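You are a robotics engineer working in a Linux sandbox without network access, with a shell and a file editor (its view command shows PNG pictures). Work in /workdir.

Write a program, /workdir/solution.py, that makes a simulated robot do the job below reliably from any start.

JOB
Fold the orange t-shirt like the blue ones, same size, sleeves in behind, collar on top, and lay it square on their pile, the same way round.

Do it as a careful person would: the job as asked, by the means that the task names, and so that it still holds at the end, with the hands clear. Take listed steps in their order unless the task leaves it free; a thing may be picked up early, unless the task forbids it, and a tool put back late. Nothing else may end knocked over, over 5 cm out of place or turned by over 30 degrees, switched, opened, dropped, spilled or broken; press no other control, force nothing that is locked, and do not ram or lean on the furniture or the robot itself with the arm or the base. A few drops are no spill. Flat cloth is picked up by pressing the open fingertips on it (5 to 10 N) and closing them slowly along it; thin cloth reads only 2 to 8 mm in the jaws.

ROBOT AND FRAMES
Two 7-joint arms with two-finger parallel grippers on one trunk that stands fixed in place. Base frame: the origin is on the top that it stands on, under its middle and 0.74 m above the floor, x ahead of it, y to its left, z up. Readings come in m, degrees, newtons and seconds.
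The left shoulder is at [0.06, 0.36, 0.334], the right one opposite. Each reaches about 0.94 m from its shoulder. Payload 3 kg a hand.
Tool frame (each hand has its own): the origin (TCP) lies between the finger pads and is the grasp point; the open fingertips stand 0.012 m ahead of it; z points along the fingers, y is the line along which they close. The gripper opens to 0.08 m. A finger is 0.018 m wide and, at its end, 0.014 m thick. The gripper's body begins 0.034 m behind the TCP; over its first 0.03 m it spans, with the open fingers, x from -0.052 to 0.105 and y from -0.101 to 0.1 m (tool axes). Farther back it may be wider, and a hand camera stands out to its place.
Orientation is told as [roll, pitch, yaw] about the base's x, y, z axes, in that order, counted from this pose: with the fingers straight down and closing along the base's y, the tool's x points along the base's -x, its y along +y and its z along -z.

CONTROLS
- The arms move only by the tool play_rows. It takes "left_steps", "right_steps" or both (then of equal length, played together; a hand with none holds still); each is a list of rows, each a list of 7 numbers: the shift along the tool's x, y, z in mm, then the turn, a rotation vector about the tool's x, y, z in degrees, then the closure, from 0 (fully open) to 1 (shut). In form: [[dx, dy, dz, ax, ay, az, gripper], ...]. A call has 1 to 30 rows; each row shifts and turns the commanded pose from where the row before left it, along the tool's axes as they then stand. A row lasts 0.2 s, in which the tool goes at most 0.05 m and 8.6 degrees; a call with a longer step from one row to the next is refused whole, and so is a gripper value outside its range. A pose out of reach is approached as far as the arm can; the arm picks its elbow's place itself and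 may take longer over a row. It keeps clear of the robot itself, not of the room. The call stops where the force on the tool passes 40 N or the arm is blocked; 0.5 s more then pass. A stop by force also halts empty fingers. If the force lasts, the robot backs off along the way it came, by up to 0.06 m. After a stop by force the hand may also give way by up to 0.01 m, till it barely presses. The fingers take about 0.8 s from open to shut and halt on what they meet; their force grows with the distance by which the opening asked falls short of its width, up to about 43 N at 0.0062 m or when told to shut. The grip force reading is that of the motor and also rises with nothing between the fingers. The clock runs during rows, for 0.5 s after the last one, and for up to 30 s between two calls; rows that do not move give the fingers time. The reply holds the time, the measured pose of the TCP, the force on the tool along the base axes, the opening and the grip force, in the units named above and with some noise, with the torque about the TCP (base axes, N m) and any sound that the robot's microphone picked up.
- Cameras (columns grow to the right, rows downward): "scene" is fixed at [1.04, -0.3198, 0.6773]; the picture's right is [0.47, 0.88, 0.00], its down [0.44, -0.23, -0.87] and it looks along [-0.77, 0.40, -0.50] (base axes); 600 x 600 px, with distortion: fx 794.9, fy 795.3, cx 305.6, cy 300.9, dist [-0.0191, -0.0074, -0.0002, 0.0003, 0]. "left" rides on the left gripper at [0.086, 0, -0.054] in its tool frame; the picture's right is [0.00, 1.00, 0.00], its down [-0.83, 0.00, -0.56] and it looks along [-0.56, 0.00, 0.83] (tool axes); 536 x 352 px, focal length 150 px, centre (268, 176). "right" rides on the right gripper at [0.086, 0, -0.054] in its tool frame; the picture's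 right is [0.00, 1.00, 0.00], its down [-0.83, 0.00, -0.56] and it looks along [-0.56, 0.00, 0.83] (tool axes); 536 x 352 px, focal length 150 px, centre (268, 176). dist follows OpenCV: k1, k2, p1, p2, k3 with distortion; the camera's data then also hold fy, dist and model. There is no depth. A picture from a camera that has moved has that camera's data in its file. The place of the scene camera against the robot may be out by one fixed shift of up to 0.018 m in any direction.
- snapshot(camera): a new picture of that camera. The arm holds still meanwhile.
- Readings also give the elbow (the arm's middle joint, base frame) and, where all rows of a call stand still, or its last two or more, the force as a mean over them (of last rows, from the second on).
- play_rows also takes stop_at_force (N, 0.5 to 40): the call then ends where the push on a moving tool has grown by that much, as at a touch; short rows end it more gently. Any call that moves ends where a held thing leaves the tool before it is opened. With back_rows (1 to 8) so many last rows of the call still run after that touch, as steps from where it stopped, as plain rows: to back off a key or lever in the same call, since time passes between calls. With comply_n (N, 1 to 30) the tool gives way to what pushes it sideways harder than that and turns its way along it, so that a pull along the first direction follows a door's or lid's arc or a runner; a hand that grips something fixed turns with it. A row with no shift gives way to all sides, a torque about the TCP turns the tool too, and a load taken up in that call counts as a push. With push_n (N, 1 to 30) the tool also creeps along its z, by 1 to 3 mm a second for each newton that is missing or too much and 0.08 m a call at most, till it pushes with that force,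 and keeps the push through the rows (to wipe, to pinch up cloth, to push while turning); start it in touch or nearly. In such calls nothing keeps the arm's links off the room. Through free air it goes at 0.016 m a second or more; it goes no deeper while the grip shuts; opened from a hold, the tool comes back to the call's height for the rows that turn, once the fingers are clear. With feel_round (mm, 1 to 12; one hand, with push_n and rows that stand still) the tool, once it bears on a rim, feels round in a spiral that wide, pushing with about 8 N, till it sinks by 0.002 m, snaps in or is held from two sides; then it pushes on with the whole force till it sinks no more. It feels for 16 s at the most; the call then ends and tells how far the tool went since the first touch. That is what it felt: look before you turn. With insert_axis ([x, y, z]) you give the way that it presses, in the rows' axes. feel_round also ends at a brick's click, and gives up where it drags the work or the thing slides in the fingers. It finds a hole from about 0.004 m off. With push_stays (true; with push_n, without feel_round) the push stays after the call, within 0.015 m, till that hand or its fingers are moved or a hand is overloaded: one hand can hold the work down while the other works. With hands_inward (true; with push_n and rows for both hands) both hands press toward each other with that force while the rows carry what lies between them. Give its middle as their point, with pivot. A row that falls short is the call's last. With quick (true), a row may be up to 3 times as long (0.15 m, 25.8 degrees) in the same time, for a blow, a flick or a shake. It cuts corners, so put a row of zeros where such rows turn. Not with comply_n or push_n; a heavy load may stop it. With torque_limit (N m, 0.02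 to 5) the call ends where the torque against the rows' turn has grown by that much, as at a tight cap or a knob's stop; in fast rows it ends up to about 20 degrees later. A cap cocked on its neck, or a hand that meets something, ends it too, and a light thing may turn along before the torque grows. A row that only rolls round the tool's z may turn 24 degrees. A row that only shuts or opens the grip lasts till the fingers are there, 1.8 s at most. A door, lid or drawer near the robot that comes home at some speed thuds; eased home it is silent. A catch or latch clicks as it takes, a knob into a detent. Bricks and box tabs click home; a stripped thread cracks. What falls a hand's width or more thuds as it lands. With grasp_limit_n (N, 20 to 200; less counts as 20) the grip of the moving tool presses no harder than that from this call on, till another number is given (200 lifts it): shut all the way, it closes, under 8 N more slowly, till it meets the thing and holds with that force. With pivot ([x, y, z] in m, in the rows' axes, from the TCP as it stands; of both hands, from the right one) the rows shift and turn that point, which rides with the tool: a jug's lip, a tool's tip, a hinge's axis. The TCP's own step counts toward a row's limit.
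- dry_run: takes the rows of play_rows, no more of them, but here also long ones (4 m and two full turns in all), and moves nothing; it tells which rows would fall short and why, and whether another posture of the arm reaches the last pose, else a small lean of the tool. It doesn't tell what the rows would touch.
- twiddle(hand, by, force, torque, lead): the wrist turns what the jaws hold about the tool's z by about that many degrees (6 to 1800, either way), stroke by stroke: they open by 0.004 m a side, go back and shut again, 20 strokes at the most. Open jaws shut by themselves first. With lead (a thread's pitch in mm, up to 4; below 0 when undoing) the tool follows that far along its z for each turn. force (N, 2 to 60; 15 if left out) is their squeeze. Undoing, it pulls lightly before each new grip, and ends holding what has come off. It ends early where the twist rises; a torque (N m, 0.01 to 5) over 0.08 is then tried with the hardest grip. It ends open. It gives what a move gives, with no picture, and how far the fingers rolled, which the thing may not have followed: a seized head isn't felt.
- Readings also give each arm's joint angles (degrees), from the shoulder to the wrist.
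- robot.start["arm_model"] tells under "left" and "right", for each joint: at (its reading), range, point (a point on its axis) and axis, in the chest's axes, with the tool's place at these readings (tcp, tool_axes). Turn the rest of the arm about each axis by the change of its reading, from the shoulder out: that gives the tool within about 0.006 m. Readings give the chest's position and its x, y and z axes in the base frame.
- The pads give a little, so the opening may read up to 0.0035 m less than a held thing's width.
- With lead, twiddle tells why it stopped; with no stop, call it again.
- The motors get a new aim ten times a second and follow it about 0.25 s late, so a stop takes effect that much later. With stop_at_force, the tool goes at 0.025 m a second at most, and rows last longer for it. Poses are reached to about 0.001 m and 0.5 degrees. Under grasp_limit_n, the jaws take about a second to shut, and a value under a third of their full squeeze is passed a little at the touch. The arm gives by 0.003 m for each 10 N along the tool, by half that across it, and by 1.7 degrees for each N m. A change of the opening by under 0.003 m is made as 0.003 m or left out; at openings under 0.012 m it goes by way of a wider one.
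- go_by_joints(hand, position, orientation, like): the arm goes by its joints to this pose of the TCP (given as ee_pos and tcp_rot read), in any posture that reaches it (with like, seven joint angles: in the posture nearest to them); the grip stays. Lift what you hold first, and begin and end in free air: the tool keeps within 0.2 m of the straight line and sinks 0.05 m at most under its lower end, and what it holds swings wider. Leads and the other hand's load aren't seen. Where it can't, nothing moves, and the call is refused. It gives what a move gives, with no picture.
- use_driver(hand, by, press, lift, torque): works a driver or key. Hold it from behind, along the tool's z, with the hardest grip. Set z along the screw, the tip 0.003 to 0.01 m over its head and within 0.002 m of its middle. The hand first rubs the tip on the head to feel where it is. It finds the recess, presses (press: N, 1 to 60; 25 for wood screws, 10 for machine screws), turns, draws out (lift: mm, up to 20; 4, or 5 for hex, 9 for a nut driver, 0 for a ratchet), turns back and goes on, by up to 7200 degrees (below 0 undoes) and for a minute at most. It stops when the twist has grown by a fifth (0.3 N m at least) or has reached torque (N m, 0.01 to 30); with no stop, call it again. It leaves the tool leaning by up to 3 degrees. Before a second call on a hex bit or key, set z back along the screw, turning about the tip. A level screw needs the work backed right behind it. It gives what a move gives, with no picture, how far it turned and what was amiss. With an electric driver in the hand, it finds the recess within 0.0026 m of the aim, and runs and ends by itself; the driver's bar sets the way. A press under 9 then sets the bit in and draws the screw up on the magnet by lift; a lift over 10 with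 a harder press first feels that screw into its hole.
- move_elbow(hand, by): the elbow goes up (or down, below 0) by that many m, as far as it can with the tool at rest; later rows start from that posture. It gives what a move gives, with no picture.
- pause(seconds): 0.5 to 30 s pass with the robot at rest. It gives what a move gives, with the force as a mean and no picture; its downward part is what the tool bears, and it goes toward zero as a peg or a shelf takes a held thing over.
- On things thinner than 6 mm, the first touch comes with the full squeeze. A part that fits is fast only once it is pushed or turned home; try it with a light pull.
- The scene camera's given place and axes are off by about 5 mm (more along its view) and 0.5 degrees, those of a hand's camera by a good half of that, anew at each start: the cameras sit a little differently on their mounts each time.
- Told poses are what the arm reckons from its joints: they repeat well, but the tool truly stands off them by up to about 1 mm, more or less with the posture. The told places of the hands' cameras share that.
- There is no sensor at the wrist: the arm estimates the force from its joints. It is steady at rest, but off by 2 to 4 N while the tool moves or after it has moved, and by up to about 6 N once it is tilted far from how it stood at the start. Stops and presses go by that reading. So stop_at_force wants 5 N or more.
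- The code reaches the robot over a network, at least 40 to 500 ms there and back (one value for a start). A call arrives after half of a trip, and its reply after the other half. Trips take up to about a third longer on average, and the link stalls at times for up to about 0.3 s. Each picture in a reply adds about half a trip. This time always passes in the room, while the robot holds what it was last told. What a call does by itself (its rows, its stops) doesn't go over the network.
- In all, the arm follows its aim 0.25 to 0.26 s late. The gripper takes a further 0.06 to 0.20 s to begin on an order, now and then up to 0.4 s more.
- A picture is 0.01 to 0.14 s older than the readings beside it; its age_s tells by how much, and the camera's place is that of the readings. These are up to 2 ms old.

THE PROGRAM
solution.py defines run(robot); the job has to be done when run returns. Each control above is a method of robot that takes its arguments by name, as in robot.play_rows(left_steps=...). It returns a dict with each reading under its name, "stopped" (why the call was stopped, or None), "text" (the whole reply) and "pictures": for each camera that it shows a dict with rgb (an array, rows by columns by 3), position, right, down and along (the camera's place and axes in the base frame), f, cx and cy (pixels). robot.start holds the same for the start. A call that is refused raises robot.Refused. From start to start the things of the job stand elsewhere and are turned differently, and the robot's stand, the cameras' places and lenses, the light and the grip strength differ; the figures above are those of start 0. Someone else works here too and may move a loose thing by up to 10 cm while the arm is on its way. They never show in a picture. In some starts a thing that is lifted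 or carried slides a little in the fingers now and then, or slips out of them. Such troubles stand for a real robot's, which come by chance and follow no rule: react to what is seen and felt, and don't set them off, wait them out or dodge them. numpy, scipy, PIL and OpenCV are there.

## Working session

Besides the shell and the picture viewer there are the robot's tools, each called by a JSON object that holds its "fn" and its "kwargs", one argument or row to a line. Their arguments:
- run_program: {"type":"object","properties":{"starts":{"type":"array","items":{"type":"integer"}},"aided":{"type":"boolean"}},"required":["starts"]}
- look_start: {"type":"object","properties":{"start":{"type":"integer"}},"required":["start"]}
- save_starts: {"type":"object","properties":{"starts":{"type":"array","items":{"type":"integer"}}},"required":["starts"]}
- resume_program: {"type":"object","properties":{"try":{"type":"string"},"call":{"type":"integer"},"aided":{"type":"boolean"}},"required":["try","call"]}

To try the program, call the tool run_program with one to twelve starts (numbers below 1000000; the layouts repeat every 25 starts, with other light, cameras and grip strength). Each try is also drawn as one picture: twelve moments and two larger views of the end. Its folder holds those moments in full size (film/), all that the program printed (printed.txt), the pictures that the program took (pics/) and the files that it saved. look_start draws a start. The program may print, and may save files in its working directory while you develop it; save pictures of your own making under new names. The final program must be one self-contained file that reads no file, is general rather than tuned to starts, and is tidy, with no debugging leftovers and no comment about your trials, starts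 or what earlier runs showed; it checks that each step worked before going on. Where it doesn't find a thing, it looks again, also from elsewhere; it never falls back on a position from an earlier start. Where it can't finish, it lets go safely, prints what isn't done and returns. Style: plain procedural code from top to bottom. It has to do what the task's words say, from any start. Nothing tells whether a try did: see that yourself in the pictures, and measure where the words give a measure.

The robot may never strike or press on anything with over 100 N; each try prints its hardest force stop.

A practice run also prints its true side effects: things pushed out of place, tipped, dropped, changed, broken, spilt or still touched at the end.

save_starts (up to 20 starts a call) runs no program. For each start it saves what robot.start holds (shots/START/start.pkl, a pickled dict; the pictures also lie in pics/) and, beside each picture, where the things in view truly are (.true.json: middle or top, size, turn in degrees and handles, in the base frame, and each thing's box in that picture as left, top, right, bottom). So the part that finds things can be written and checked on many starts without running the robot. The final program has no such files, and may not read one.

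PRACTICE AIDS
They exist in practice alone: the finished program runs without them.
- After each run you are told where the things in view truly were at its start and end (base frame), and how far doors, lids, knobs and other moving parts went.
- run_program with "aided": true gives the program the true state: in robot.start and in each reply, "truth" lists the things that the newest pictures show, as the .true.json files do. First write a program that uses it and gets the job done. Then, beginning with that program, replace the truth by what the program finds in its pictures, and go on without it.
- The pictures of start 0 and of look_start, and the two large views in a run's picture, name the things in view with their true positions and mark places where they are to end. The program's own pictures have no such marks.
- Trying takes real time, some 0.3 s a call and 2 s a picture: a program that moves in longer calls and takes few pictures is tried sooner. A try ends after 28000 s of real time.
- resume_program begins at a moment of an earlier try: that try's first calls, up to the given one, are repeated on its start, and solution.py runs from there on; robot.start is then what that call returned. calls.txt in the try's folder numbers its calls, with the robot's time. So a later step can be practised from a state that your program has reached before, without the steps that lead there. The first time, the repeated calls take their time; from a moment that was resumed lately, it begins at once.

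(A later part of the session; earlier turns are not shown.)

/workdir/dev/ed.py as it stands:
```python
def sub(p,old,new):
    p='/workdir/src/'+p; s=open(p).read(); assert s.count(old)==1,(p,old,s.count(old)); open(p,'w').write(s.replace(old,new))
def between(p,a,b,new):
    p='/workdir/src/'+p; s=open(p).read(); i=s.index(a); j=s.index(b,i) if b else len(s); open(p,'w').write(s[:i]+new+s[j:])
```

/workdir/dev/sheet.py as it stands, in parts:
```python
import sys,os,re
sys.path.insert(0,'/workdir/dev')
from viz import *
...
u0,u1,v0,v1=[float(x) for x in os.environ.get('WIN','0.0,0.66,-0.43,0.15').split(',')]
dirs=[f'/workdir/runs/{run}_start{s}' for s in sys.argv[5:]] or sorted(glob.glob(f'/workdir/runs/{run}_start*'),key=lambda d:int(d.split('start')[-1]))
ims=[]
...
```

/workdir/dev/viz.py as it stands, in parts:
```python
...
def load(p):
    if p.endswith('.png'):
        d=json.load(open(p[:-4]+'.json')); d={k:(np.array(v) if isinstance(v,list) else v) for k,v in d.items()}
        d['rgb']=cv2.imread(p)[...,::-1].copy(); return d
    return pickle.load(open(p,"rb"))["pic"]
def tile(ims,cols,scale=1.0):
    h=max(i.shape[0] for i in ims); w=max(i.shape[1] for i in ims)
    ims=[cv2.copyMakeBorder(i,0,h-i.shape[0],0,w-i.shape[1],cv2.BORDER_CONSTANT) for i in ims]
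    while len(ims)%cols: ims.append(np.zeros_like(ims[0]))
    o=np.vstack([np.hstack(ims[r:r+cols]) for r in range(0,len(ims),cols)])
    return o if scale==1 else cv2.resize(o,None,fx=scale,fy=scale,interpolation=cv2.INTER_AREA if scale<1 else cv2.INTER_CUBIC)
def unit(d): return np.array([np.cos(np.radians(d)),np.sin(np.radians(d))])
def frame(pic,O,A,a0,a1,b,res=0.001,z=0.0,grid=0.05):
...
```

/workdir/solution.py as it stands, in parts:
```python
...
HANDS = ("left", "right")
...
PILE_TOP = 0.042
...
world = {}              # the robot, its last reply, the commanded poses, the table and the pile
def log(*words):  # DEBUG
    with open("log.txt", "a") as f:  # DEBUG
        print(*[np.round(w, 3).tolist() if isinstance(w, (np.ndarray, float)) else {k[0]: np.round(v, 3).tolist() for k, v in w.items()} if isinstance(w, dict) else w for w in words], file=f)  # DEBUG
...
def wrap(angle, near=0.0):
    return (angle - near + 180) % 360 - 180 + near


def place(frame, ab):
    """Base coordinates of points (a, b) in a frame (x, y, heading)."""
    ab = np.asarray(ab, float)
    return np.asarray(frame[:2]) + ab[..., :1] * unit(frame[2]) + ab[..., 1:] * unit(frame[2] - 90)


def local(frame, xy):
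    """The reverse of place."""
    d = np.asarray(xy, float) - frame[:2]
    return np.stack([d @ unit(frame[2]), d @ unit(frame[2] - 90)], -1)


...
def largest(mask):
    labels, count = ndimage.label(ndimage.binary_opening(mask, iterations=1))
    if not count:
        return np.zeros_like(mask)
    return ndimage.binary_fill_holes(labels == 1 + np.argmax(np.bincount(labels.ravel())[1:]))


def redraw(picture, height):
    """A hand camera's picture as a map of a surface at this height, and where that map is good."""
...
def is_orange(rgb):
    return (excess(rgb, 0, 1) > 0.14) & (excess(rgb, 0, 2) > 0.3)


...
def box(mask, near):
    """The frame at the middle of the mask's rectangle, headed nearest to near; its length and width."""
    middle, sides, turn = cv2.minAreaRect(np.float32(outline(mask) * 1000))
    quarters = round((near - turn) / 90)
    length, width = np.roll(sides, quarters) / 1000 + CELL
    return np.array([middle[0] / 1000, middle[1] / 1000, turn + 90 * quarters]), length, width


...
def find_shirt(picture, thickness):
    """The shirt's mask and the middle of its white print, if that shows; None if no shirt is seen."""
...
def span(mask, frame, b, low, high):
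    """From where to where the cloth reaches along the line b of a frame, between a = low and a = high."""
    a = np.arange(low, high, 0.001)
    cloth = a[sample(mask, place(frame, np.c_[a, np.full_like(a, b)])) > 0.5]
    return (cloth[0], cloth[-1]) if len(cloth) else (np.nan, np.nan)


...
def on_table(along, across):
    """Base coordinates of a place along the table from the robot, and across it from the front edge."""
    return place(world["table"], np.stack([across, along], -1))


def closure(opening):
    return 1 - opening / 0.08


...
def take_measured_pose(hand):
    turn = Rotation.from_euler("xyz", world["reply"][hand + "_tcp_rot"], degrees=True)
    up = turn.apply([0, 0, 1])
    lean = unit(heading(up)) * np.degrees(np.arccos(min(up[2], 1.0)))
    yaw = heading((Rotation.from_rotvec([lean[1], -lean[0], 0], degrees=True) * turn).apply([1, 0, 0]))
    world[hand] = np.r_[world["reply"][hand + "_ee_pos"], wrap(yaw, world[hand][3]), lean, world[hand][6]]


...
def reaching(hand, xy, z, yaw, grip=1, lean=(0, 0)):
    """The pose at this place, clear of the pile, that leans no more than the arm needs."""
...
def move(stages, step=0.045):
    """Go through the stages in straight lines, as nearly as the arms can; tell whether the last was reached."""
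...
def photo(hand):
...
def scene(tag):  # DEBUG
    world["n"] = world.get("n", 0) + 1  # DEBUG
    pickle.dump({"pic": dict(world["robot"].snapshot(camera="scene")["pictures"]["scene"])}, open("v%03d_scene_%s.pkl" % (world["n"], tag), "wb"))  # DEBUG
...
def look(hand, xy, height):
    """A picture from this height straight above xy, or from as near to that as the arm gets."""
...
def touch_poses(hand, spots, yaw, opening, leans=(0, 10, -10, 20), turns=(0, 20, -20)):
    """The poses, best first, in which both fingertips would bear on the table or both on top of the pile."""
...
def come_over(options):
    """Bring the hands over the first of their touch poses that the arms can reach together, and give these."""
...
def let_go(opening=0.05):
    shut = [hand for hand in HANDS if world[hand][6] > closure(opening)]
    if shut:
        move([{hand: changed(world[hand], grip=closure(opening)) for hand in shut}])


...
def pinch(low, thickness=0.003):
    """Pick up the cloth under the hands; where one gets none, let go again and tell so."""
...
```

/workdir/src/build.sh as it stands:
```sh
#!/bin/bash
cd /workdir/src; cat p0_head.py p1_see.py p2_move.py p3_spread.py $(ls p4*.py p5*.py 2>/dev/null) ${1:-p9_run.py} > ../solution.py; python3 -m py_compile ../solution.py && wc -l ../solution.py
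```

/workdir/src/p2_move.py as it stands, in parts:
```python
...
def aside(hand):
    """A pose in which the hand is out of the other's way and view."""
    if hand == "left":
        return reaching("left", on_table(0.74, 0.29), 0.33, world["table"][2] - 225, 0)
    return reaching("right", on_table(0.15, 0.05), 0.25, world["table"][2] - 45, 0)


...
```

View /workdir/my/a.png

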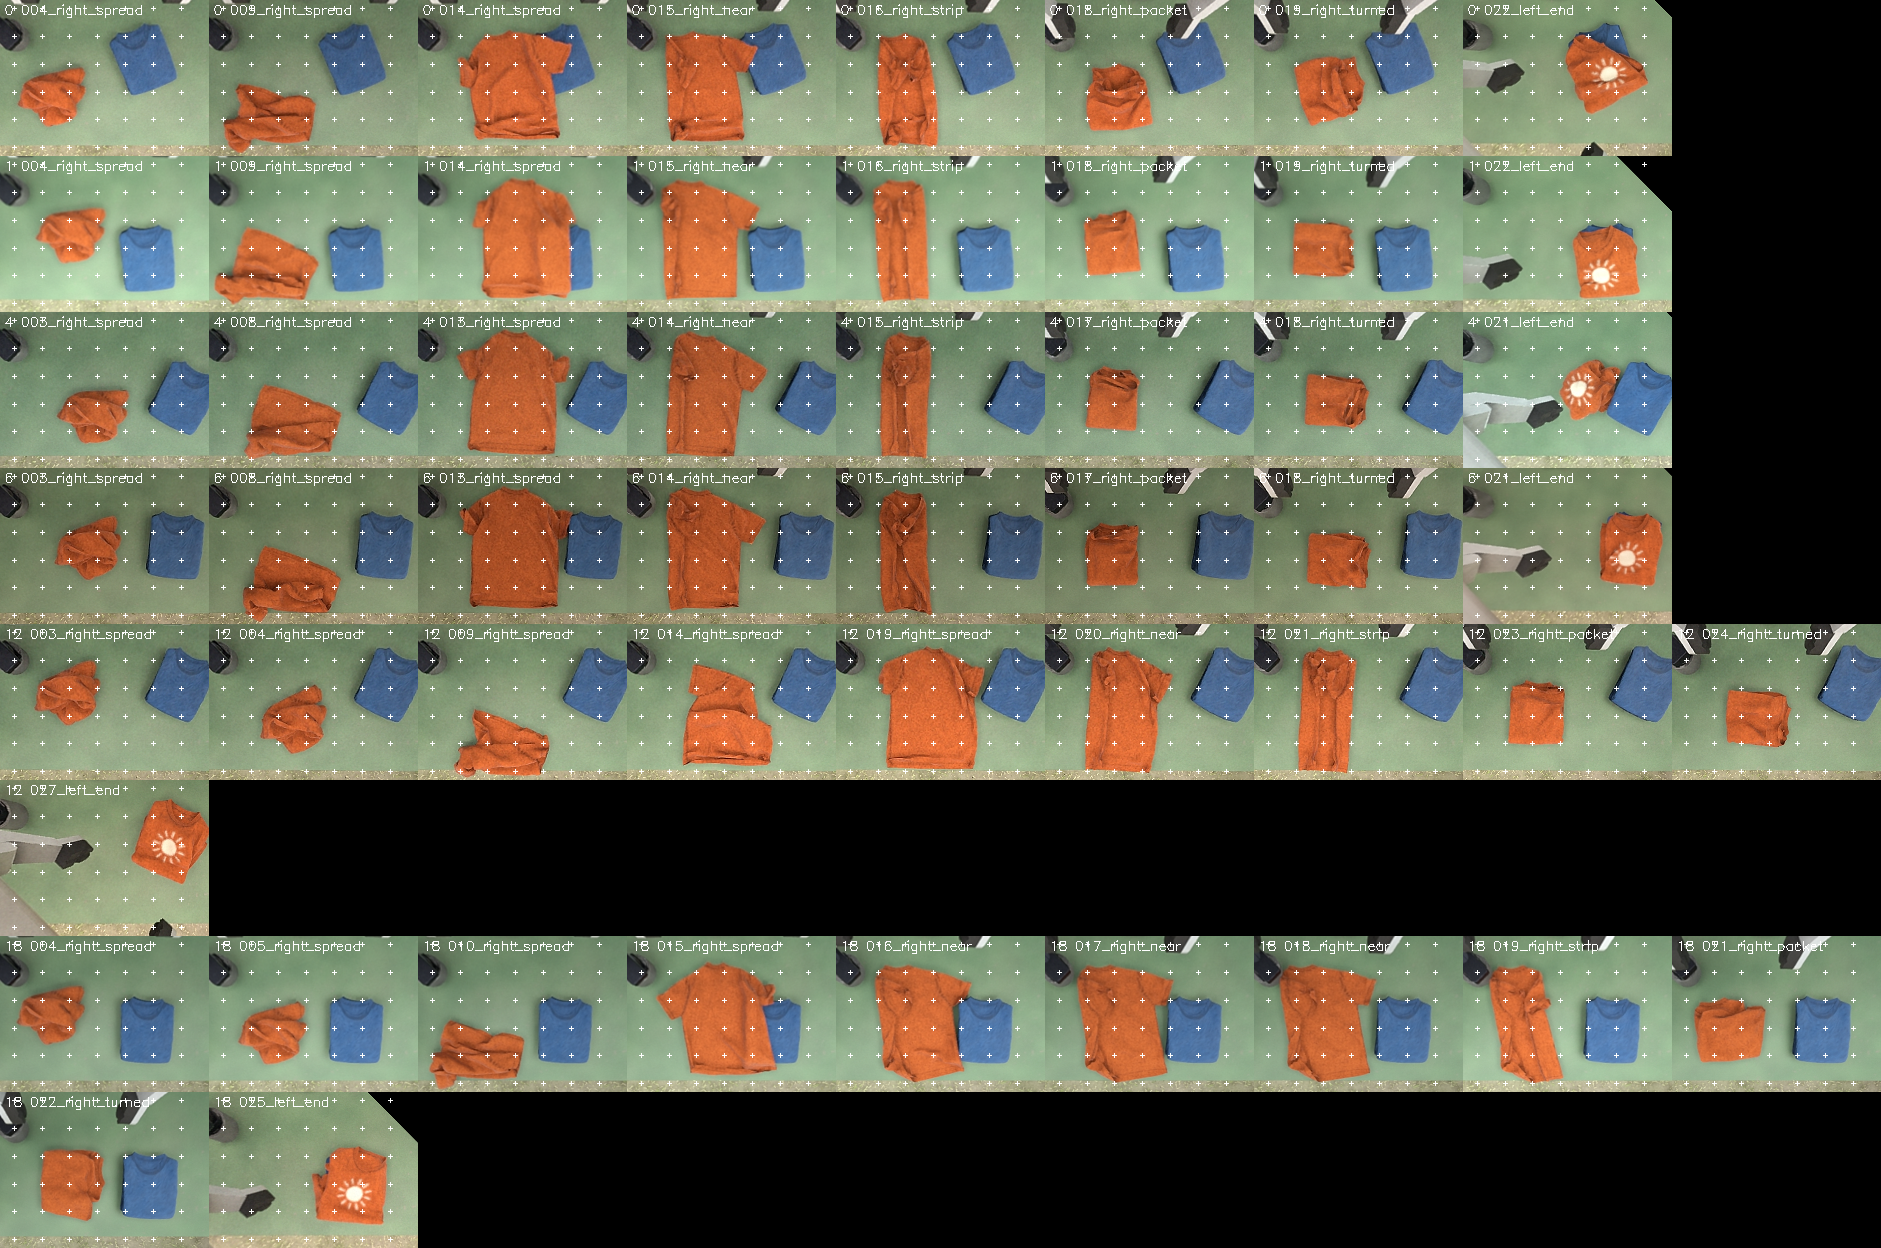

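```bash
cd /workdir && cat > dev/close.py <<'E'
import sys,os,re,pickle
sys.path.insert(0,'/workdir/dev')
from viz import *
# close.py run tagregex size cols [starts] : close-ups centred on the orange (maps) or crops (scene)
run,rx,size,mc=sys.argv[1],sys.argv[2],int(sys.argv[3]),int(sys.argv[4])
dirs=[f'/workdir/runs/{run}_start{s}' for s in sys.argv[5:]] or sorted(glob.glob(f'/workdir/runs/{run}_start*'),key=lambda d:int(d.split('start')[-1]))
H=float(os.environ.get('H',0.17)); ims=[]
for d in dirs:
    fs=[f for f in sorted(glob.glob(d+'/v*.pkl')) if re.search(rx,os.path.basename(f))]
    if os.environ.get('SEL'): fs=eval('fs[%s]'%os.environ['SEL'])
    row=[]
    for f in fs:
        D=pickle.load(open(f,'rb')); p=D['pic']
        if 'scene' in f or 'raw' in f:
            c=[int(x) for x in os.environ.get('CROP','0,600,0,600').split(',')]
            im=p['rgb'][...,::-1]
            if 'scene' in f: im=im[c[2]:c[3],c[0]:c[1]]
            im=cv2.resize(im,(size,int(size*im.shape[0]/im.shape[1])),interpolation=cv2.INTER_AREA)
        else:
            end='end' in f; z=0.055 if end else 0.01
            if end: O,T=D['pile']['frame'][:2],D['pile']['frame'][2]
            else:
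                T=135; big=frame(p,np.array([0.35,0.05]),T,-0.35,0.35,0.35,0.005,z,0).astype(float)
                m=(big[...,2]>1.35*big[...,1])&(big[...,2]>1.9*big[...,0]); r,c=np.nonzero(m)
                O=np.array([0.35,0.05])+(0.35-(r.min()+r.max())/2*0.005)*unit(135)+((c.min()+c.max())/2*0.005-0.35)*unit(45)
            res=2*H/size; im=np.ascontiguousarray(frame(p,O,T,-H,H,H,res,z,0))
            if end:
                w,l=0.189/2/res,0.229/2/res; cv2.rectangle(im,(int(size/2-w),int(size/2-l)),(int(size/2+w),int(size/2+l)),(255,255,255),1)
        im=np.ascontiguousarray(im); cv2.putText(im,d.split('_')[-1][5:]+' '+os.path.basename(f)[1:-4],(4,14),0,0.45,(255,255,255),1); row.append(im)
    if not os.environ.get('FLOW') and row:
        while len(row)%mc: row.append(np.zeros_like(row[0]))
    ims+=row
cv2.imwrite('/workdir/my/a.png',tile(ims,mc))
E
python3 dev/close.py 032 "packet|turned|lift|over|end" 320 5 1 4 6 12; tail -14 runs/032_start4/log.txt | cut -c1-400
```

```text
move t 256.6 ('l', [0.4325, 0.2859, 0.3086], [-162.0, 0.0, 0.0], [-2.8, 1.7, -0.2], 0.007) ('r', [0.3791, 0.1765, 0.3115], [18.0, -11.0, -4.0], [1.3, -0.9, -1.4], 0.006) elb 0.49/0.02 ['right hand out of reach, approached as far as the arm can: row 1 (row 1: joint 1 at its end (1 is at the shoulder); short by 0.025 m and 6.0 degrees)']
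move t 257.8 ('l', [0.4481, 0.3001, 0.3021], [-162.0, 0.0, 0.0], [-2.7, -0.8, 0.7], 0.007) ('r', [0.3792, 0.1768, 0.3113], [18.0, -11.0, -4.0], [2.4, 0.6, -1.8], 0.0061) elb 0.49/0.02 ['right hand out of reach, approached as far as the arm can: row 1 (row 1: joint 1 at its end (1 is at the shoulder); short by 0.024 m and 6.0 degrees)']
move t 259.0 ('l', [0.4622, 0.3096, 0.294], [-162.0, 0.0, 0.0], [-7.0, -6.4, 1.2], 0.007) ('r', [0.3804, 0.1778, 0.3111], [18.0, -11.0, -4.0], [6.0, 6.2, -2.7], 0.006) elb 0.48/0.02 ['right hand out of reach, approached as far as the arm can: row 1 (row 1: joint 1 at its end (1 is at the shoulder); short by 0.023 m and 6.0 degrees)']
move t 260.5 ('l', [0.4765, 0.3184, 0.2825], [-162.0, 0.0, 0.0], [-1.1, 0.0, -0.2], 0.0) ('r', [0.3794, 0.1766, 0.3113], [18.0, -11.0, -4.0], [-0.3, -0.6, -1.2], 0.006) elb 0.46/0.02 ['right hand out of reach, approached as far as the arm can: row 1 (row 1: joint 1 at its end (1 is at the shoulder); short by 0.023 m and 6.0 degrees)', 'stopped in row 2 (left hand): the held thing left the tool; th
move t 261.7 ('l', [0.49, 0.3216, 0.2706], [-162.0, 0.0, 0.0], [-2.2, 1.1, 0.2], 0.0) ('r', [0.3793, 0.1767, 0.3113], [18.0, -11.0, -4.0], [0.5, -1.0, -1.9], 0.006) elb 0.45/0.02 ['right hand out of reach, approached as far as the arm can: row 1 (row 1: joint 1 at its end (1 is at the shoulder); short by 0.023 m and 6.0 degrees)']
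move t 262.9 ('l', [0.5025, 0.3221, 0.2575], [-162.0, 0.0, 0.0], [-1.5, 1.3, 0.3], 0.0) ('r', [0.3791, 0.1768, 0.3113], [18.0, -11.0, -4.0], [1.3, -1.0, -2.1], 0.006) elb 0.43/0.02 ['right hand out of reach, approached as far as the arm can: row 1 (row 1: joint 1 at its end (1 is at the shoulder); short by 0.023 m and 6.0 degrees)']
move t 264.1 ('l', [0.5147, 0.3196, 0.244], [-162.0, 0.0, 0.0], [-2.5, 0.1, 0.0], 0.0) ('r', [0.3792, 0.1767, 0.3113], [18.0, -11.0, -4.0], [1.3, 0.2, -2.7], 0.006) elb 0.40/0.02 ['right hand out of reach, approached as far as the arm can: row 1 (row 1: joint 1 at its end (1 is at the shoulder); short by 0.025 m and 6.0 degrees)']
move t 265.3 ('l', [0.5275, 0.3151, 0.2292], [-162.0, 0.0, 0.0], [-2.5, -0.4, 0.7], 0.0) ('r', [0.3791, 0.1768, 0.3113], [18.0, -11.0, -4.0], [2.0, 1.9, -2.3], 0.006) elb 0.37/0.02 ['right hand out of reach, approached as far as the arm can: row 1 (row 1: joint 1 at its end (1 is at the shoulder); short by 0.026 m and 6.0 degrees)']
move t 266.4 ('l', [0.538, 0.3074, 0.2135], [-162.0, 0.0, 0.0], [-1.8, 2.8, 0.4], 0.0) ('r', [0.3791, 0.1768, 0.3113], [18.0, -11.0, -4.0], [0.2, 0.7, -1.2], 0.006) elb 0.35/0.02 ['right hand out of reach, approached as far as the arm can: row 1 (row 1: joint 1 at its end (1 is at the shoulder); short by 0.028 m and 6.0 degrees)']
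move t 267.7 ('l', [0.549, 0.2995, 0.1977], [-162.0, 0.0, 0.0], [-0.6, 1.5, 0.2], 0.0) ('r', [0.3792, 0.1767, 0.3111], [18.0, -11.0, -4.0], [1.0, 0.2, -3.3], 0.006) elb 0.33/0.02 ['right hand out of reach, approached as far as the arm can: row 1 (row 1: joint 1 at its end (1 is at the shoulder); short by 0.03 m and 6.0 degrees)']
move t 269.2 ('l', [0.5491, 0.2993, 0.1977], [-146.0, 1.0, -1.0], [-0.6, 1.3, -0.2], 0.0399) ('r', [0.3793, 0.1767, 0.311], [74.0, -3.0, -15.0], [0.8, -0.8, -2.6], 0.0399) elb 0.33/0.19 []
move t 272.0 ('l', [0.5425, 0.2325, 0.3195], [-90.0, 0.0, -20.0], [-1.7, 1.8, -0.3], 0.0801) ('r', [0.3451, -0.134, 0.2502], [90.0, 0.0, -0.0], [0.7, 1.5, -2.5], 0.0801) elb 0.25/0.22 []
photo 21 left end
END [-0.048, -0.168] -37.725 0.229 0.185
```

View /workdir/my/a.png

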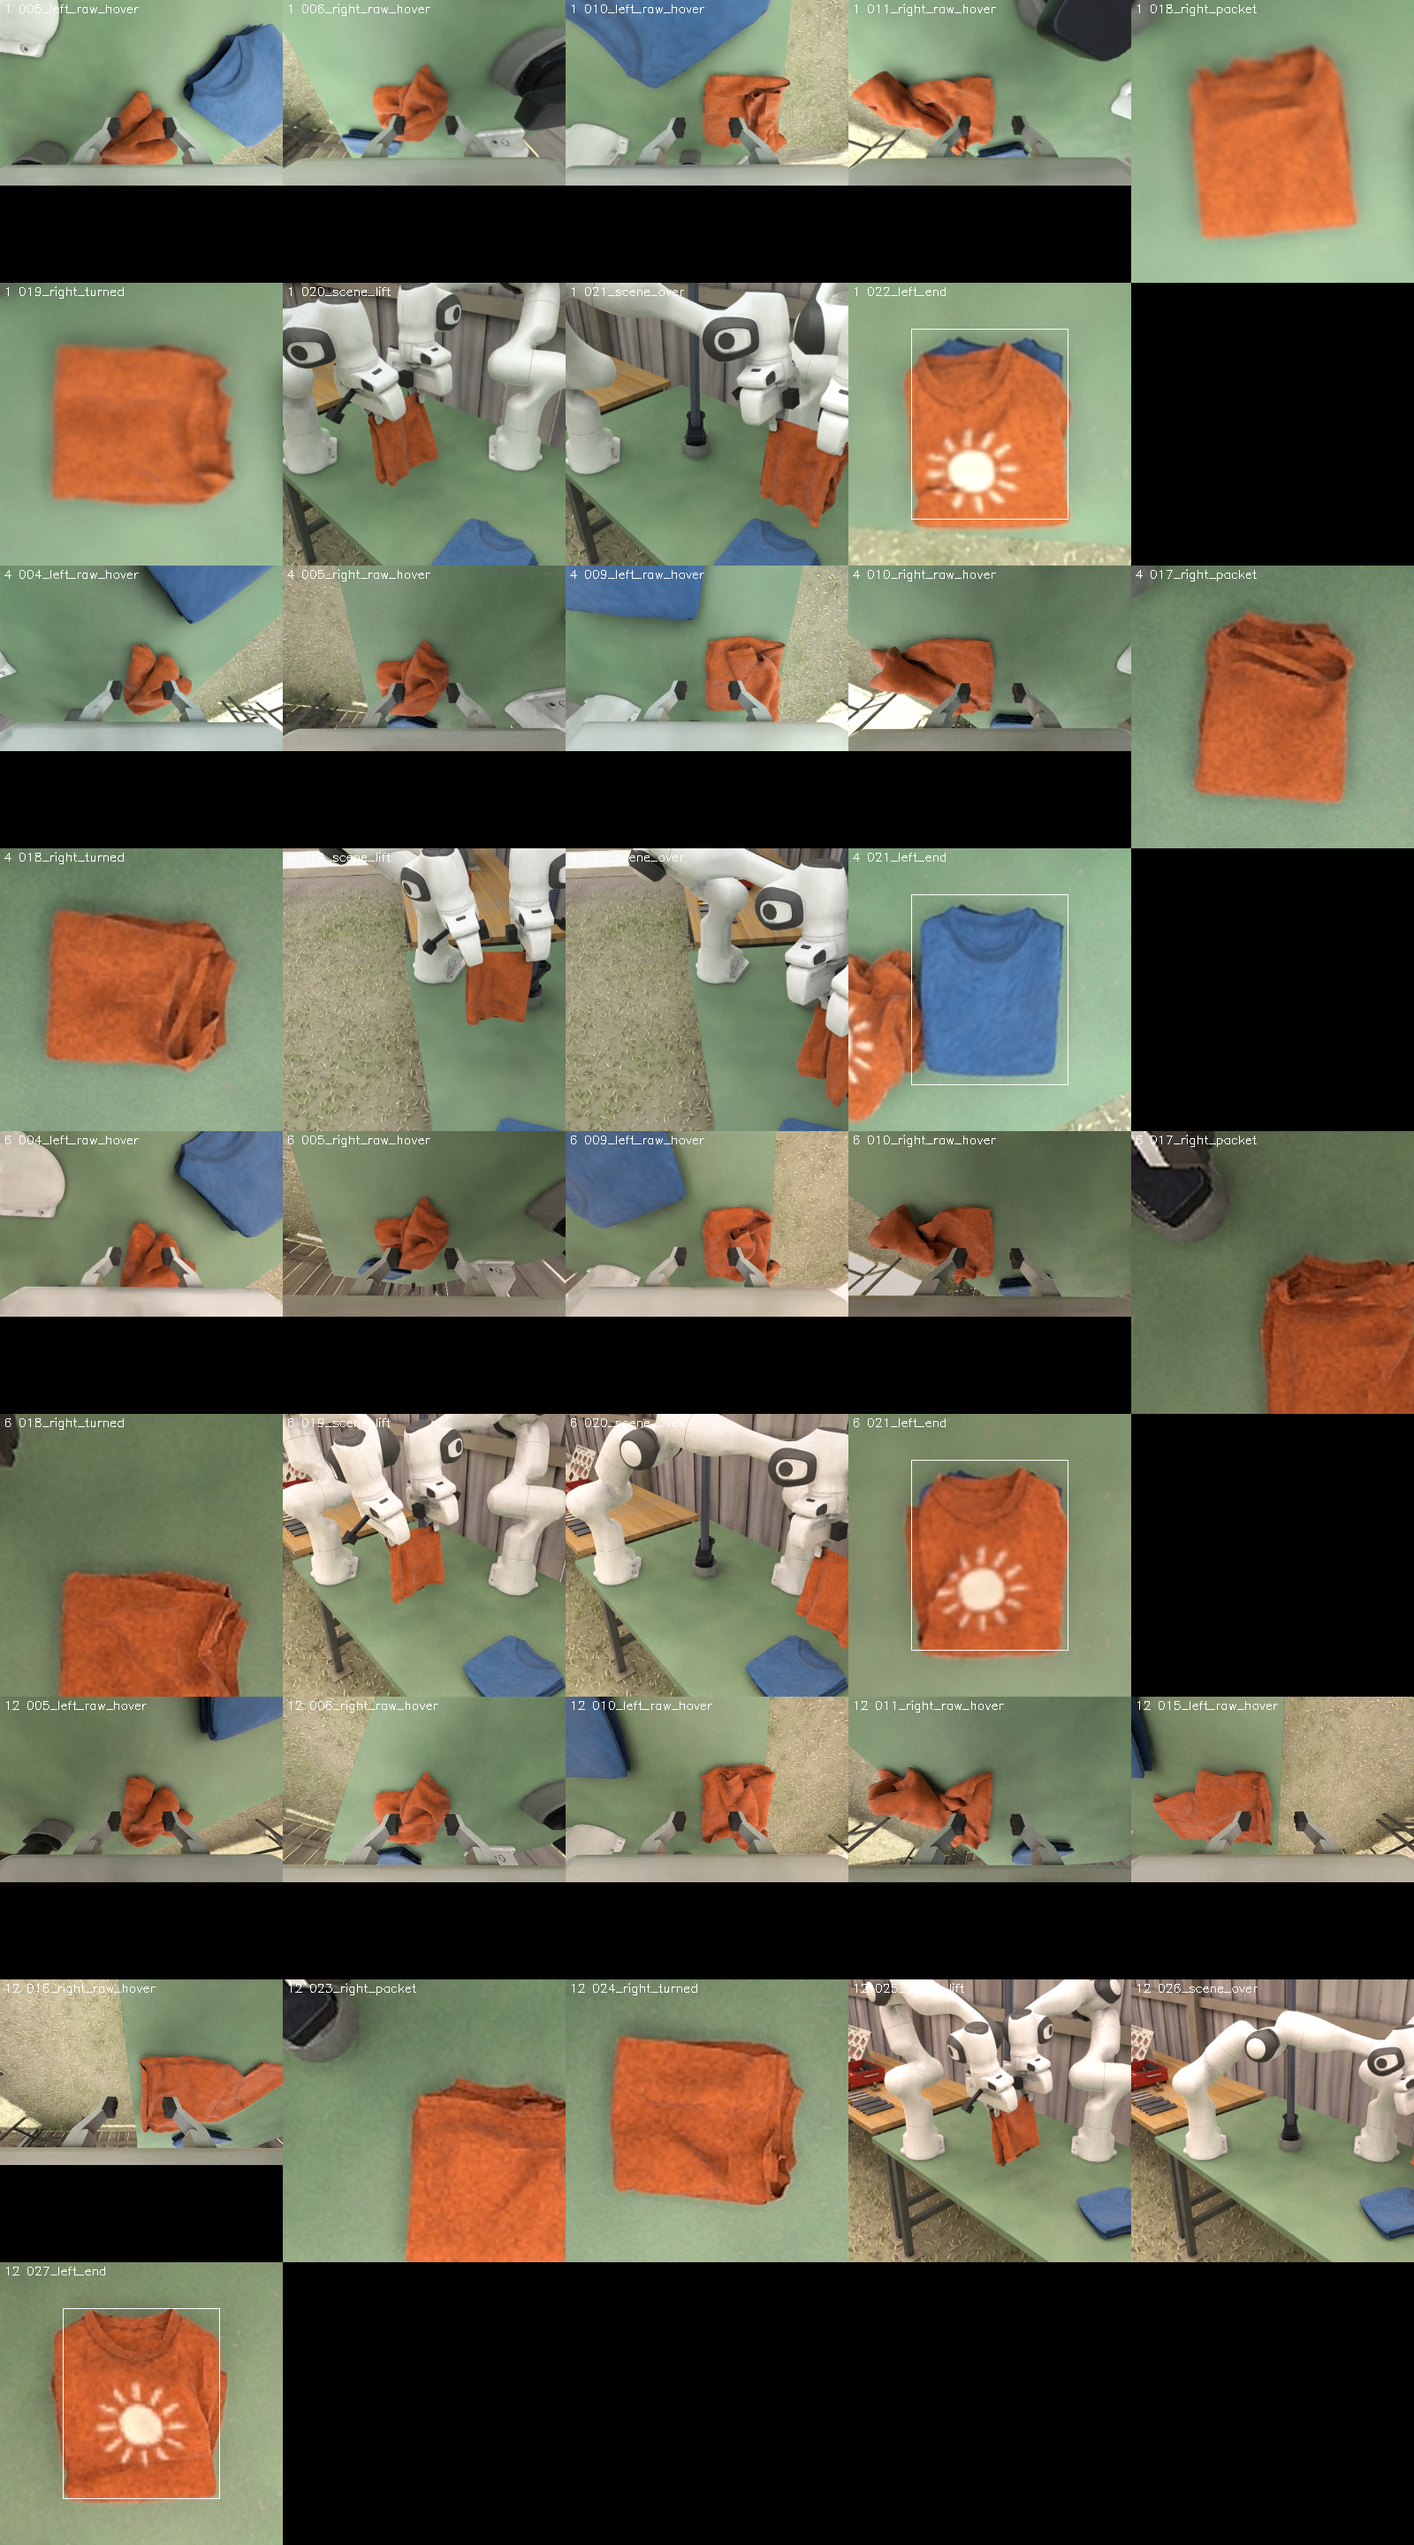

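```bash
cd /workdir && n=$(grep -n "^stack" runs/032_start4/log.txt | cut -d: -f1); sed -n "$((n-5)),$((n+12))p" runs/032_start4/log.txt | sed -E 's/, \[-?[0-9.]+, -?[0-9.]+, -?[0-9.]+\], ([0-9.]+)\)/ \1)/g' | cut -c1-330 | grep -v "0\.0[0-9]*\], \["; tail -3 runs/032_start4/calls.txt | cut -c1-200; grep -E "^move" runs/032_start{0,1,6,12,18}/log.txt | grep -v "\[\]$" | sed 's/move t//' | awk -F'elb' '{print substr($1,6,26), substr($2,1,200)}' | head -20; python3 -c "
import json;print(json.load(open('shots/0/pics/000_scene.true.json')))" 2>/dev/null | cut -c1-900; ls shots/0 shots/0/pics
```

```text
move t 228.6 ('l', [0.39, 0.2387, 0.2504], [-70.0, -2.0, 2.0] 0.0717) ('r', [0.2757, 0.0008, 0.2357], [133.0, -5.0, 5.0] 0.0711) elb 0.51/0.41 []
move t 231.4 ('l', [0.1871, 0.024, 0.1698], [-49.0, -4.0, 5.0] 0.0597) ('r', [0.2778, -0.0772, 0.1705], [131.0, 4.0, -5.0] 0.06) elb 0.27/0.31 []
dry left hand would fall short: row 2 (row 2: the arm would meet the other arm; short by 0.058 m and 0.0 degrees; another posture of the arm reaches the last pose)
dry every row is in reach
move t 235.7 ('l', [0.1875, 0.0234, 0.1056], [-49.0, 0.0, 0.0] 0.0597) ('r', [0.2775, -0.0774, 0.1048], [131.0, 8.0, -9.0] 0.06) elb 0.20/0.20 []
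stack {'l': [0.188, 0.024, 0.014, -49.316, 0.0, -0.0, 0.25], 'r': [0.278, -0.076, 0.015, 130.684, 7.823, -9.1, 0.25]}
move t 246.8 ('l', [0.2232, 0.0588, 0.2281], [-48.0, 0.0, 0.0] 0.0075) ('r', [0.3159, -0.0458, 0.2274], [132.0, 8.0, -9.0] 0.0063) elb 0.45/0.40 []
move t 248.2 ('l', [0.2236, 0.0594, 0.3116], [-48.0, 4.0, -7.0] 0.0075) ('r', [0.3161, -0.0457, 0.3104], [132.0, 13.0, -14.0] 0.0063) elb 0.46/0.42 []
move t 250.6 ('l', [0.2995, 0.143, 0.3117], [-73.0, 3.0, -5.0] 0.0073) ('r', [0.3441, 0.051, 0.311], [107.0, 6.0, -15.0] 0.0061) elb 0.45/0.47 []
move t 253.6 ('l', [0.4154, 0.268, 0.3129], [-162.0, 0.0, 0.0] 0.0071) ('r', [0.3793, 0.1765, 0.3114], [18.0, -18.0, -16.0] 0.006) elb 0.42/0.25 ['right hand out of reach, approached as far as the arm can: row 6 (row 6: joint 1 at its end (1 is at the shoulder); short by 0.02 m and 5.0 degrees)']
move t 256.6 ('l', [0.4325, 0.2859, 0.3086], [-162.0, 0.0, 0.0] 0.007) ('r', [0.3791, 0.1765, 0.3115], [18.0, -11.0, -4.0] 0.006) elb 0.49/0.02 ['right hand out of reach, approached as far as the arm can: row 1 (row 1: joint 1 at its end (1 is at the shoulder); short by 0.025 m and 6.0 degrees)']
move t 257.8 ('l', [0.4481, 0.3001, 0.3021], [-162.0, 0.0, 0.0] 0.007) ('r', [0.3792, 0.1768, 0.3113], [18.0, -11.0, -4.0] 0.0061) elb 0.49/0.02 ['right hand out of reach, approached as far as the arm can: row 1 (row 1: joint 1 at its end (1 is at the shoulder); short by 0.024 m and 6.0 degrees)']
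move t 259.0 ('l', [0.4622, 0.3096, 0.294], [-162.0, 0.0, 0.0] 0.007) ('r', [0.3804, 0.1778, 0.3111], [18.0, -11.0, -4.0] 0.006) elb 0.48/0.02 ['right hand out of reach, approached as far as the arm can: row 1 (row 1: joint 1 at its end (1 is at the shoulder); short by 0.023 m and 6.0 degrees)']
140 269.2 s play_rows
141 272.0 s play_rows
142 272.4 s snapshot
032_start0/log.txt: 107.8   0.24/0.23 ['left hand out of reach, approached as far as the arm can: row 3 (row 3: the arm would meet the other arm; short by 0.013 m and 0.0 degrees)']
032_start1/log.txt: 140.6   0.11/0.24 ['left hand out of reach, approached as far as the arm can: row 2 (row 2: the arm would meet the other arm; short by 0.013 m and 0.0 degrees)']
032_start1/log.txt: 196.0   0.17/0.09 ["right hand out of reach, approached as far as the arm can: row 11 (row 11: the arm would meet the robot's body; short by 0.013 m and 0.0 degrees)"]
032_start1/log.txt: 197.2   0.17/0.09 ["right hand out of reach, approached as far as the arm can: row 1 (row 1: the arm would meet the robot's body; short by 0.017 m and 0.0 degrees)"]
032_start6/log.txt: 118.9   0.25/0.24 ['left hand out of reach, approached as far as the arm can: row 3 (row 3: the arm would meet the other arm; short by 0.013 m and 0.0 degrees)']
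032_start12/log.txt: 236.9  0.56/0.08 ['stopped in row 5 (left hand): the arm was blocked (arm near the other arm); the commanded pose is now the measured one']
032_start12/log.txt: 237.7  0.56/0.08 ['stopped in row 2 (left hand): the arm was blocked (arm near the other arm); the commanded pose is now the measured one']
032_start12/log.txt: 239.1  0.54/0.08 ['left hand out of reach, approached as far as the arm can: row 2 (row 2: the arm would meet the other arm; short by 0.031 m and 0.0 degrees)']
032_start12/log.txt: 240.7  0.51/0.08 ['left hand out of reach, approached as far as the arm can: row 2 (row 2: the arm would meet the other arm; short by 0.022 m and 0.0 degrees)']
032_start12/log.txt: 241.7  0.48/0.08 ['left hand out of reach, approached as far as the arm can: row 2 (row 2: the arm would meet the other arm; short by 0.014 m and 0.0 degrees)']
032_start18/log.txt: 125.0  0.18/0.24 ['left hand out of reach, approached as far as the arm can: row 3 (row 3: the arm would meet the other arm; short by 0.014 m and 0.0 degrees)']
032_start18/log.txt: 183.5  0.18/0.07 ['left hand out of reach, approached as far as the arm can: row 6 (row 6: the arm would meet the other arm; short by 0.014 m and 0.0 degrees)']
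{'time_s': 0.0, 'things': [{'name': 'orange t-shirt', 'centre': [0.247, -0.043, 0.026], 'corners': [[0.145, -0.094, 0.008], [0.298, -0.148, 0.005], [0.347, -0.034, 0.031], [0.244, 0.092, 0.007]], 'top_z': 0.073, 'own_corners': [[0.24, -0.026, 0.001], [0.221, -0.09, 0.001], [0.211, -0.131, 0.005], [0.254, 0.055, 0.001]], 'lies_open': 0.24, 'neck': [0.164, -0.123, 0.001], 'box': [138, 384, 311, 494]}, {'name': 'folded blue t-shirt', 'centre': [0.373, 0.261, 0.031], 'size': [0.189, 0.229, 0.021], 'yaw': 66.0, 'tilt': 0, 'foot_top_z': [0.021, 0.042], 'box': [386, 364, 549, 470]}, {'name': 'folded blue t-shirt', 'centre': [0.365, 0.271, 0.01], 'size': [0.189, 0.229, 0.021], 'yaw': 63.0, 'tilt': 0, 'foot_top_z': [-0.002, 0.022], 'box': [399, 413, 546, 479]}]}
shots/0:
pics
start.pkl

shots/0/pics:
000_left.json
000_left.png
000_left.true.json
000_right.json
000_right.png
000_right.true.json
000_scene.json
000_scene.png
000_scene.true.json
```

```bash
cd /workdir && cat > dev/mk.py <<'E'
import sys,pickle,glob,subprocess,numpy as np
# mk.py RUNDIR tag expfile : builds solution.py for a resume; prints the call number of that picture
d,tag,exp=sys.argv[1:4]; k=int(sys.argv[4]) if len(sys.argv)>4 else 0
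f=sorted(glob.glob(f'/workdir/runs/{d}/v*{tag}.pkl'))[k]; D=pickle.load(open(f,'rb')); n=int(f.split('/v')[-1][:3])
snaps=[l.split()[0] for l in open(f'/workdir/runs/{d}/calls.txt') if 'snapshot' in l]
p=D['pile']
head=f'''
def resume(robot):
    world.clear()
    world.update(robot=robot, reply=robot.pause(seconds=0.5), table=np.array({D['table'].tolist()}))
    world["pile"] = dict(frame=np.array({p['frame'].tolist()}), length={float(p['length'])}, width={float(p['width'])})
    for hand, yaw in zip(HANDS, (-90, 90)):
        world[hand] = np.r_[0, 0, 0, yaw, 0, 0, max(0, closure(world["reply"][hand + "_opening"]))]
        take_measured_pose(hand)


def finish():
    world["tag"] = "end"
    picture = look("left", world["pile"]["frame"][:2], 0.4)
    rgb, seen = redraw(picture, 0.052)
    f, l, w = box(largest(is_orange(rgb) & seen), world["pile"]["frame"][2])
    log("END", local(world["pile"]["frame"], f[:2]), f[2] - world["pile"]["frame"][2], l, w)
    for t in world["robot"].snapshot(camera="left").get("truth", []):
        log("TRUTH", t)

'''
open('/workdir/src/_exp.py','w').write(head+open('/workdir/src/'+exp).read())
subprocess.run(['/workdir/src/build.sh','_exp.py']); print(f,'call',snaps[n-1])
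E
cat > src/x1.py <<'E'
def run(robot):
    resume(robot)
    world["tag"] = "packet"
    packet = find_shirt(photo("right"), 0.015)
    frame, length, width = box(packet["mask"], world["table"][2])
    spot = place(frame, (span(packet["mask"], frame, 0, -0.2, 0)[0] + 0.007, 0))
    yaw = frame[2] - 90 - 180
    low = come_over({"left": touch_poses("left", [spot], yaw + 0, 0.06, (0,), (0,))})
    log(low)
    pinch(low, 0.009)
    move([{"left": reaching("left", spot + a * unit(frame[2]), z, yaw)} for a, z in ((0, 0.02), (0, 0.08), (0.05, 0.17), (0.05, 0.31))])
    scene("lift")
    pile = world["pile"]["frame"].copy()
    yaw = wrap(pile[2] - 90, 45)
    way = np.array([(0.135, 0.27), (0.13, 0.225), (0.095, 0.18), (-0.045, 0.055), (-0.082, 0.03)]) + [0, PILE_TOP]
    move([{"left": reaching("left", on_table(0.4, 0.2), 0.32, yaw)}])
    scene("turned")
    move([{"left": reaching("left", place(pile, (a, 0)), z, yaw)} for a, z in way], 0.035)
    let_go(0.04)
    finish()
E
python3 dev/mk.py 032_start12 packet x1.py
```

```text
956 ../solution.py
/workdir/runs/032_start12/v023_right_packet.pkl call 129
```

{"fn": "resume_program", "kwargs": {
  "try": "032_start12",
  "call": 129,
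  "aided": true
}}

```text
start 12: the program crashed; ended at 196 s after 5 calls; force stops 0; side effects: none; picture: runs/033_start12/film.png
truly, at the start (base frame, m): orange t-shirt middle [0.221, 0.063, 0.026], its own corners (two of the hem, then the upper outer ends) [[0.211, 0.078, 0.001], [0.205, 0.012, 0.001], [0.202, -0.03, 0.005], [0.21, 0.161, 0.001]], the middle of its top edge [0.155, -0.031, 0.001], 24% lying open; folded blue t-shirt middle [0.464, 0.347, 0.031], turned 20.0 degrees; folded blue t-shirt middle [0.465, 0.355, 0.01], turned 17.0 degrees
truly, at the end (base frame, m): orange t-shirt middle [0.284, 0.012, 0.014], its own corners (two of the hem, then the upper outer ends) [[0.254, 0.118, 0.029], [0.222, 0.054, 0.017], [0.253, -0.005, 0.012], [0.253, 0.034, 0.019]], the middle of its top edge [0.211, 0.099, 0.002], 26% lying open; folded blue t-shirt middle [0.464, 0.347, 0.031], turned 20.0 degrees; folded blue t-shirt middle [0.465, 0.355, 0.01], turned 17.0 degrees
Traceback (most recent call last):
  File "solution.py", line 946, in run
    pinch(low, 0.009)
    ~~~~~^^^^^^^^^^^^
  File "solution.py", line 579, in pinch
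    press(low, 4.0, thickness)
    ~~~~~^^^^^^^^^^^^^^^^^^^^^
  File "solution.py", line 542, in press
    move([{hand: changed(pose, z=pose[2] + thickness + above) for hand, pose in low.items()} for above in (0.035, 0.02, 0.01)])
                                                                                ^^^^^^^^^
AttributeError: 'NoneType' object has no attribute 'items'
```

```bash
cd /workdir; cut -c1-330 runs/033_start12/log.txt
```

```text
photo 1 right packet
move t 193.2 ('l', [0.5224, 0.2919, 0.2812], [-105.0, 0.0, -0.0], [-0.7, -1.5, 0.7], 0.075) ('r', [0.2696, -0.0016, 0.2846], [121.0, -10.0, 10.0], [0.4, 1.5, 0.1], 0.0776) elb 0.45/0.27 []
move t 195.5 ('l', [0.3696, -0.0255, 0.181], [-138.0, 0.0, 0.0], [-0.4, -0.3, 1.4], 0.06) ('r', [0.3523, -0.1391, 0.2495], [90.0, 0.0, 0.0], [-0.1, 1.2, 1.3], 0.0776) elb 0.10/0.12 ['left hand out of reach, approached as far as the arm can: row 9 (row 9: the arm would meet the other arm; short by 0.038 m and 3.0 degrees)']
dry left hand would fall short: row 1, 2 (row 1: the arm would meet the other arm; short by 0.048 m and 2.0 degrees; another posture of the arm reaches the last pose)
None
```

```bash
cd /workdir && python3 - <<'E'
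import sys; sys.path.insert(0,'/workdir/dev')
from ed import *
sub('p2_move.py','reaching("right", on_table(0.15, 0.05), 0.25, world["table"][2] - 45, 0)','reaching("right", on_table(0.05, -0.17), 0.25, world["table"][2] - 45, 0)')
E
python3 dev/mk.py 032_start12 packet x1.py
```

```text
956 ../solution.py
/workdir/runs/032_start12/v023_right_packet.pkl call 129
```

{"fn": "resume_program", "kwargs": {
  "try": "032_start12",
  "call": 129,
  "aided": true
}}

```text
start 12: the program crashed; ended at 228 s after 28 calls; force stops 0; side effects: none; picture: runs/034_start12/film.png
truly, at the start (base frame, m): orange t-shirt middle [0.221, 0.063, 0.026], its own corners (two of the hem, then the upper outer ends) [[0.211, 0.078, 0.001], [0.205, 0.012, 0.001], [0.202, -0.03, 0.005], [0.21, 0.161, 0.001]], the middle of its top edge [0.155, -0.031, 0.001], 24% lying open; folded blue t-shirt middle [0.464, 0.347, 0.031], turned 20.0 degrees; folded blue t-shirt middle [0.465, 0.355, 0.01], turned 17.0 degrees
truly, at the end (base frame, m): orange t-shirt middle [0.46, 0.327, 0.062], its own corners (two of the hem, then the upper outer ends) [[0.363, 0.329, 0.004], [0.491, 0.345, 0.056], [0.498, 0.426, 0.043], [0.456, 0.327, 0.044]], the middle of its top edge [0.443, 0.351, 0.043], 25% lying open; folded blue t-shirt middle [0.464, 0.347, 0.031], turned 20.0 degrees; folded blue t-shirt middle [0.465, 0.355, 0.01], turned 17.0 degrees
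Traceback (most recent call last):
  File "solution.py", line 956, in run
    finish()
    ~~~~~~^^
  File "solution.py", line 935, in finish
    log("TRUTH", t)
    ~~~^^^^^^^^^^^^
  File "solution.py", line 37, in log
    print(*[np.round(w, 3).tolist() if isinstance(w, (np.ndarray, float)) else {k[0]: np.round(v, 3).tolist() for k, v in w.items()} if isinstance(w, dict) else w for w in words], file=f)  # DEBUG
                                                                                      ~~~~~~~~^^^^^^
numpy._core._exceptions._UFuncNoLoopError: ufunc 'multiply' did not contain a loop with signature matching types (dtype('<U14'), dtype('float64')) -> None
```

```bash
cd /workdir; grep -E "END|TRUTH.*orange|reach|stopped" runs/034_start12/log.txt | cut -c1-400; python3 dev/close.py 034 "scene_|_end" 400 3
```

```text
dry every row is in reach
move t 215.4 ('l', [0.4212, 0.3787, 0.3142], [19.0, 0.0, 0.0], [0.0, -0.9, 0.0], 0.004) elb 0.62/0.11 ['the left forearm leant on something, up to 97 N', 'stopped in row 9 (left hand): the arm was blocked (forearm on something outside); the commanded pose is now the measured one']
move t 216.3 ('l', [0.4215, 0.38, 0.3129], [19.0, 0.0, 0.0], [-0.3, 0.0, 0.0], 0.004) elb 0.62/0.11 ['the left forearm leant on something, up to 38 N', 'stopped in row 2 (left hand): the arm was blocked (forearm on something outside); the commanded pose is now the measured one']
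move t 217.1 ('l', [0.4223, 0.3814, 0.3088], [19.0, 0.0, 0.0], [-1.1, -0.6, 0.1], 0.004) elb 0.62/0.11 ['the left forearm leant on something, up to 38 N', 'stopped in row 2 (left hand): the arm was blocked (forearm on something outside); the commanded pose is now the measured one']
END [-0.016, -0.01] 26.175 0.21 0.22
```

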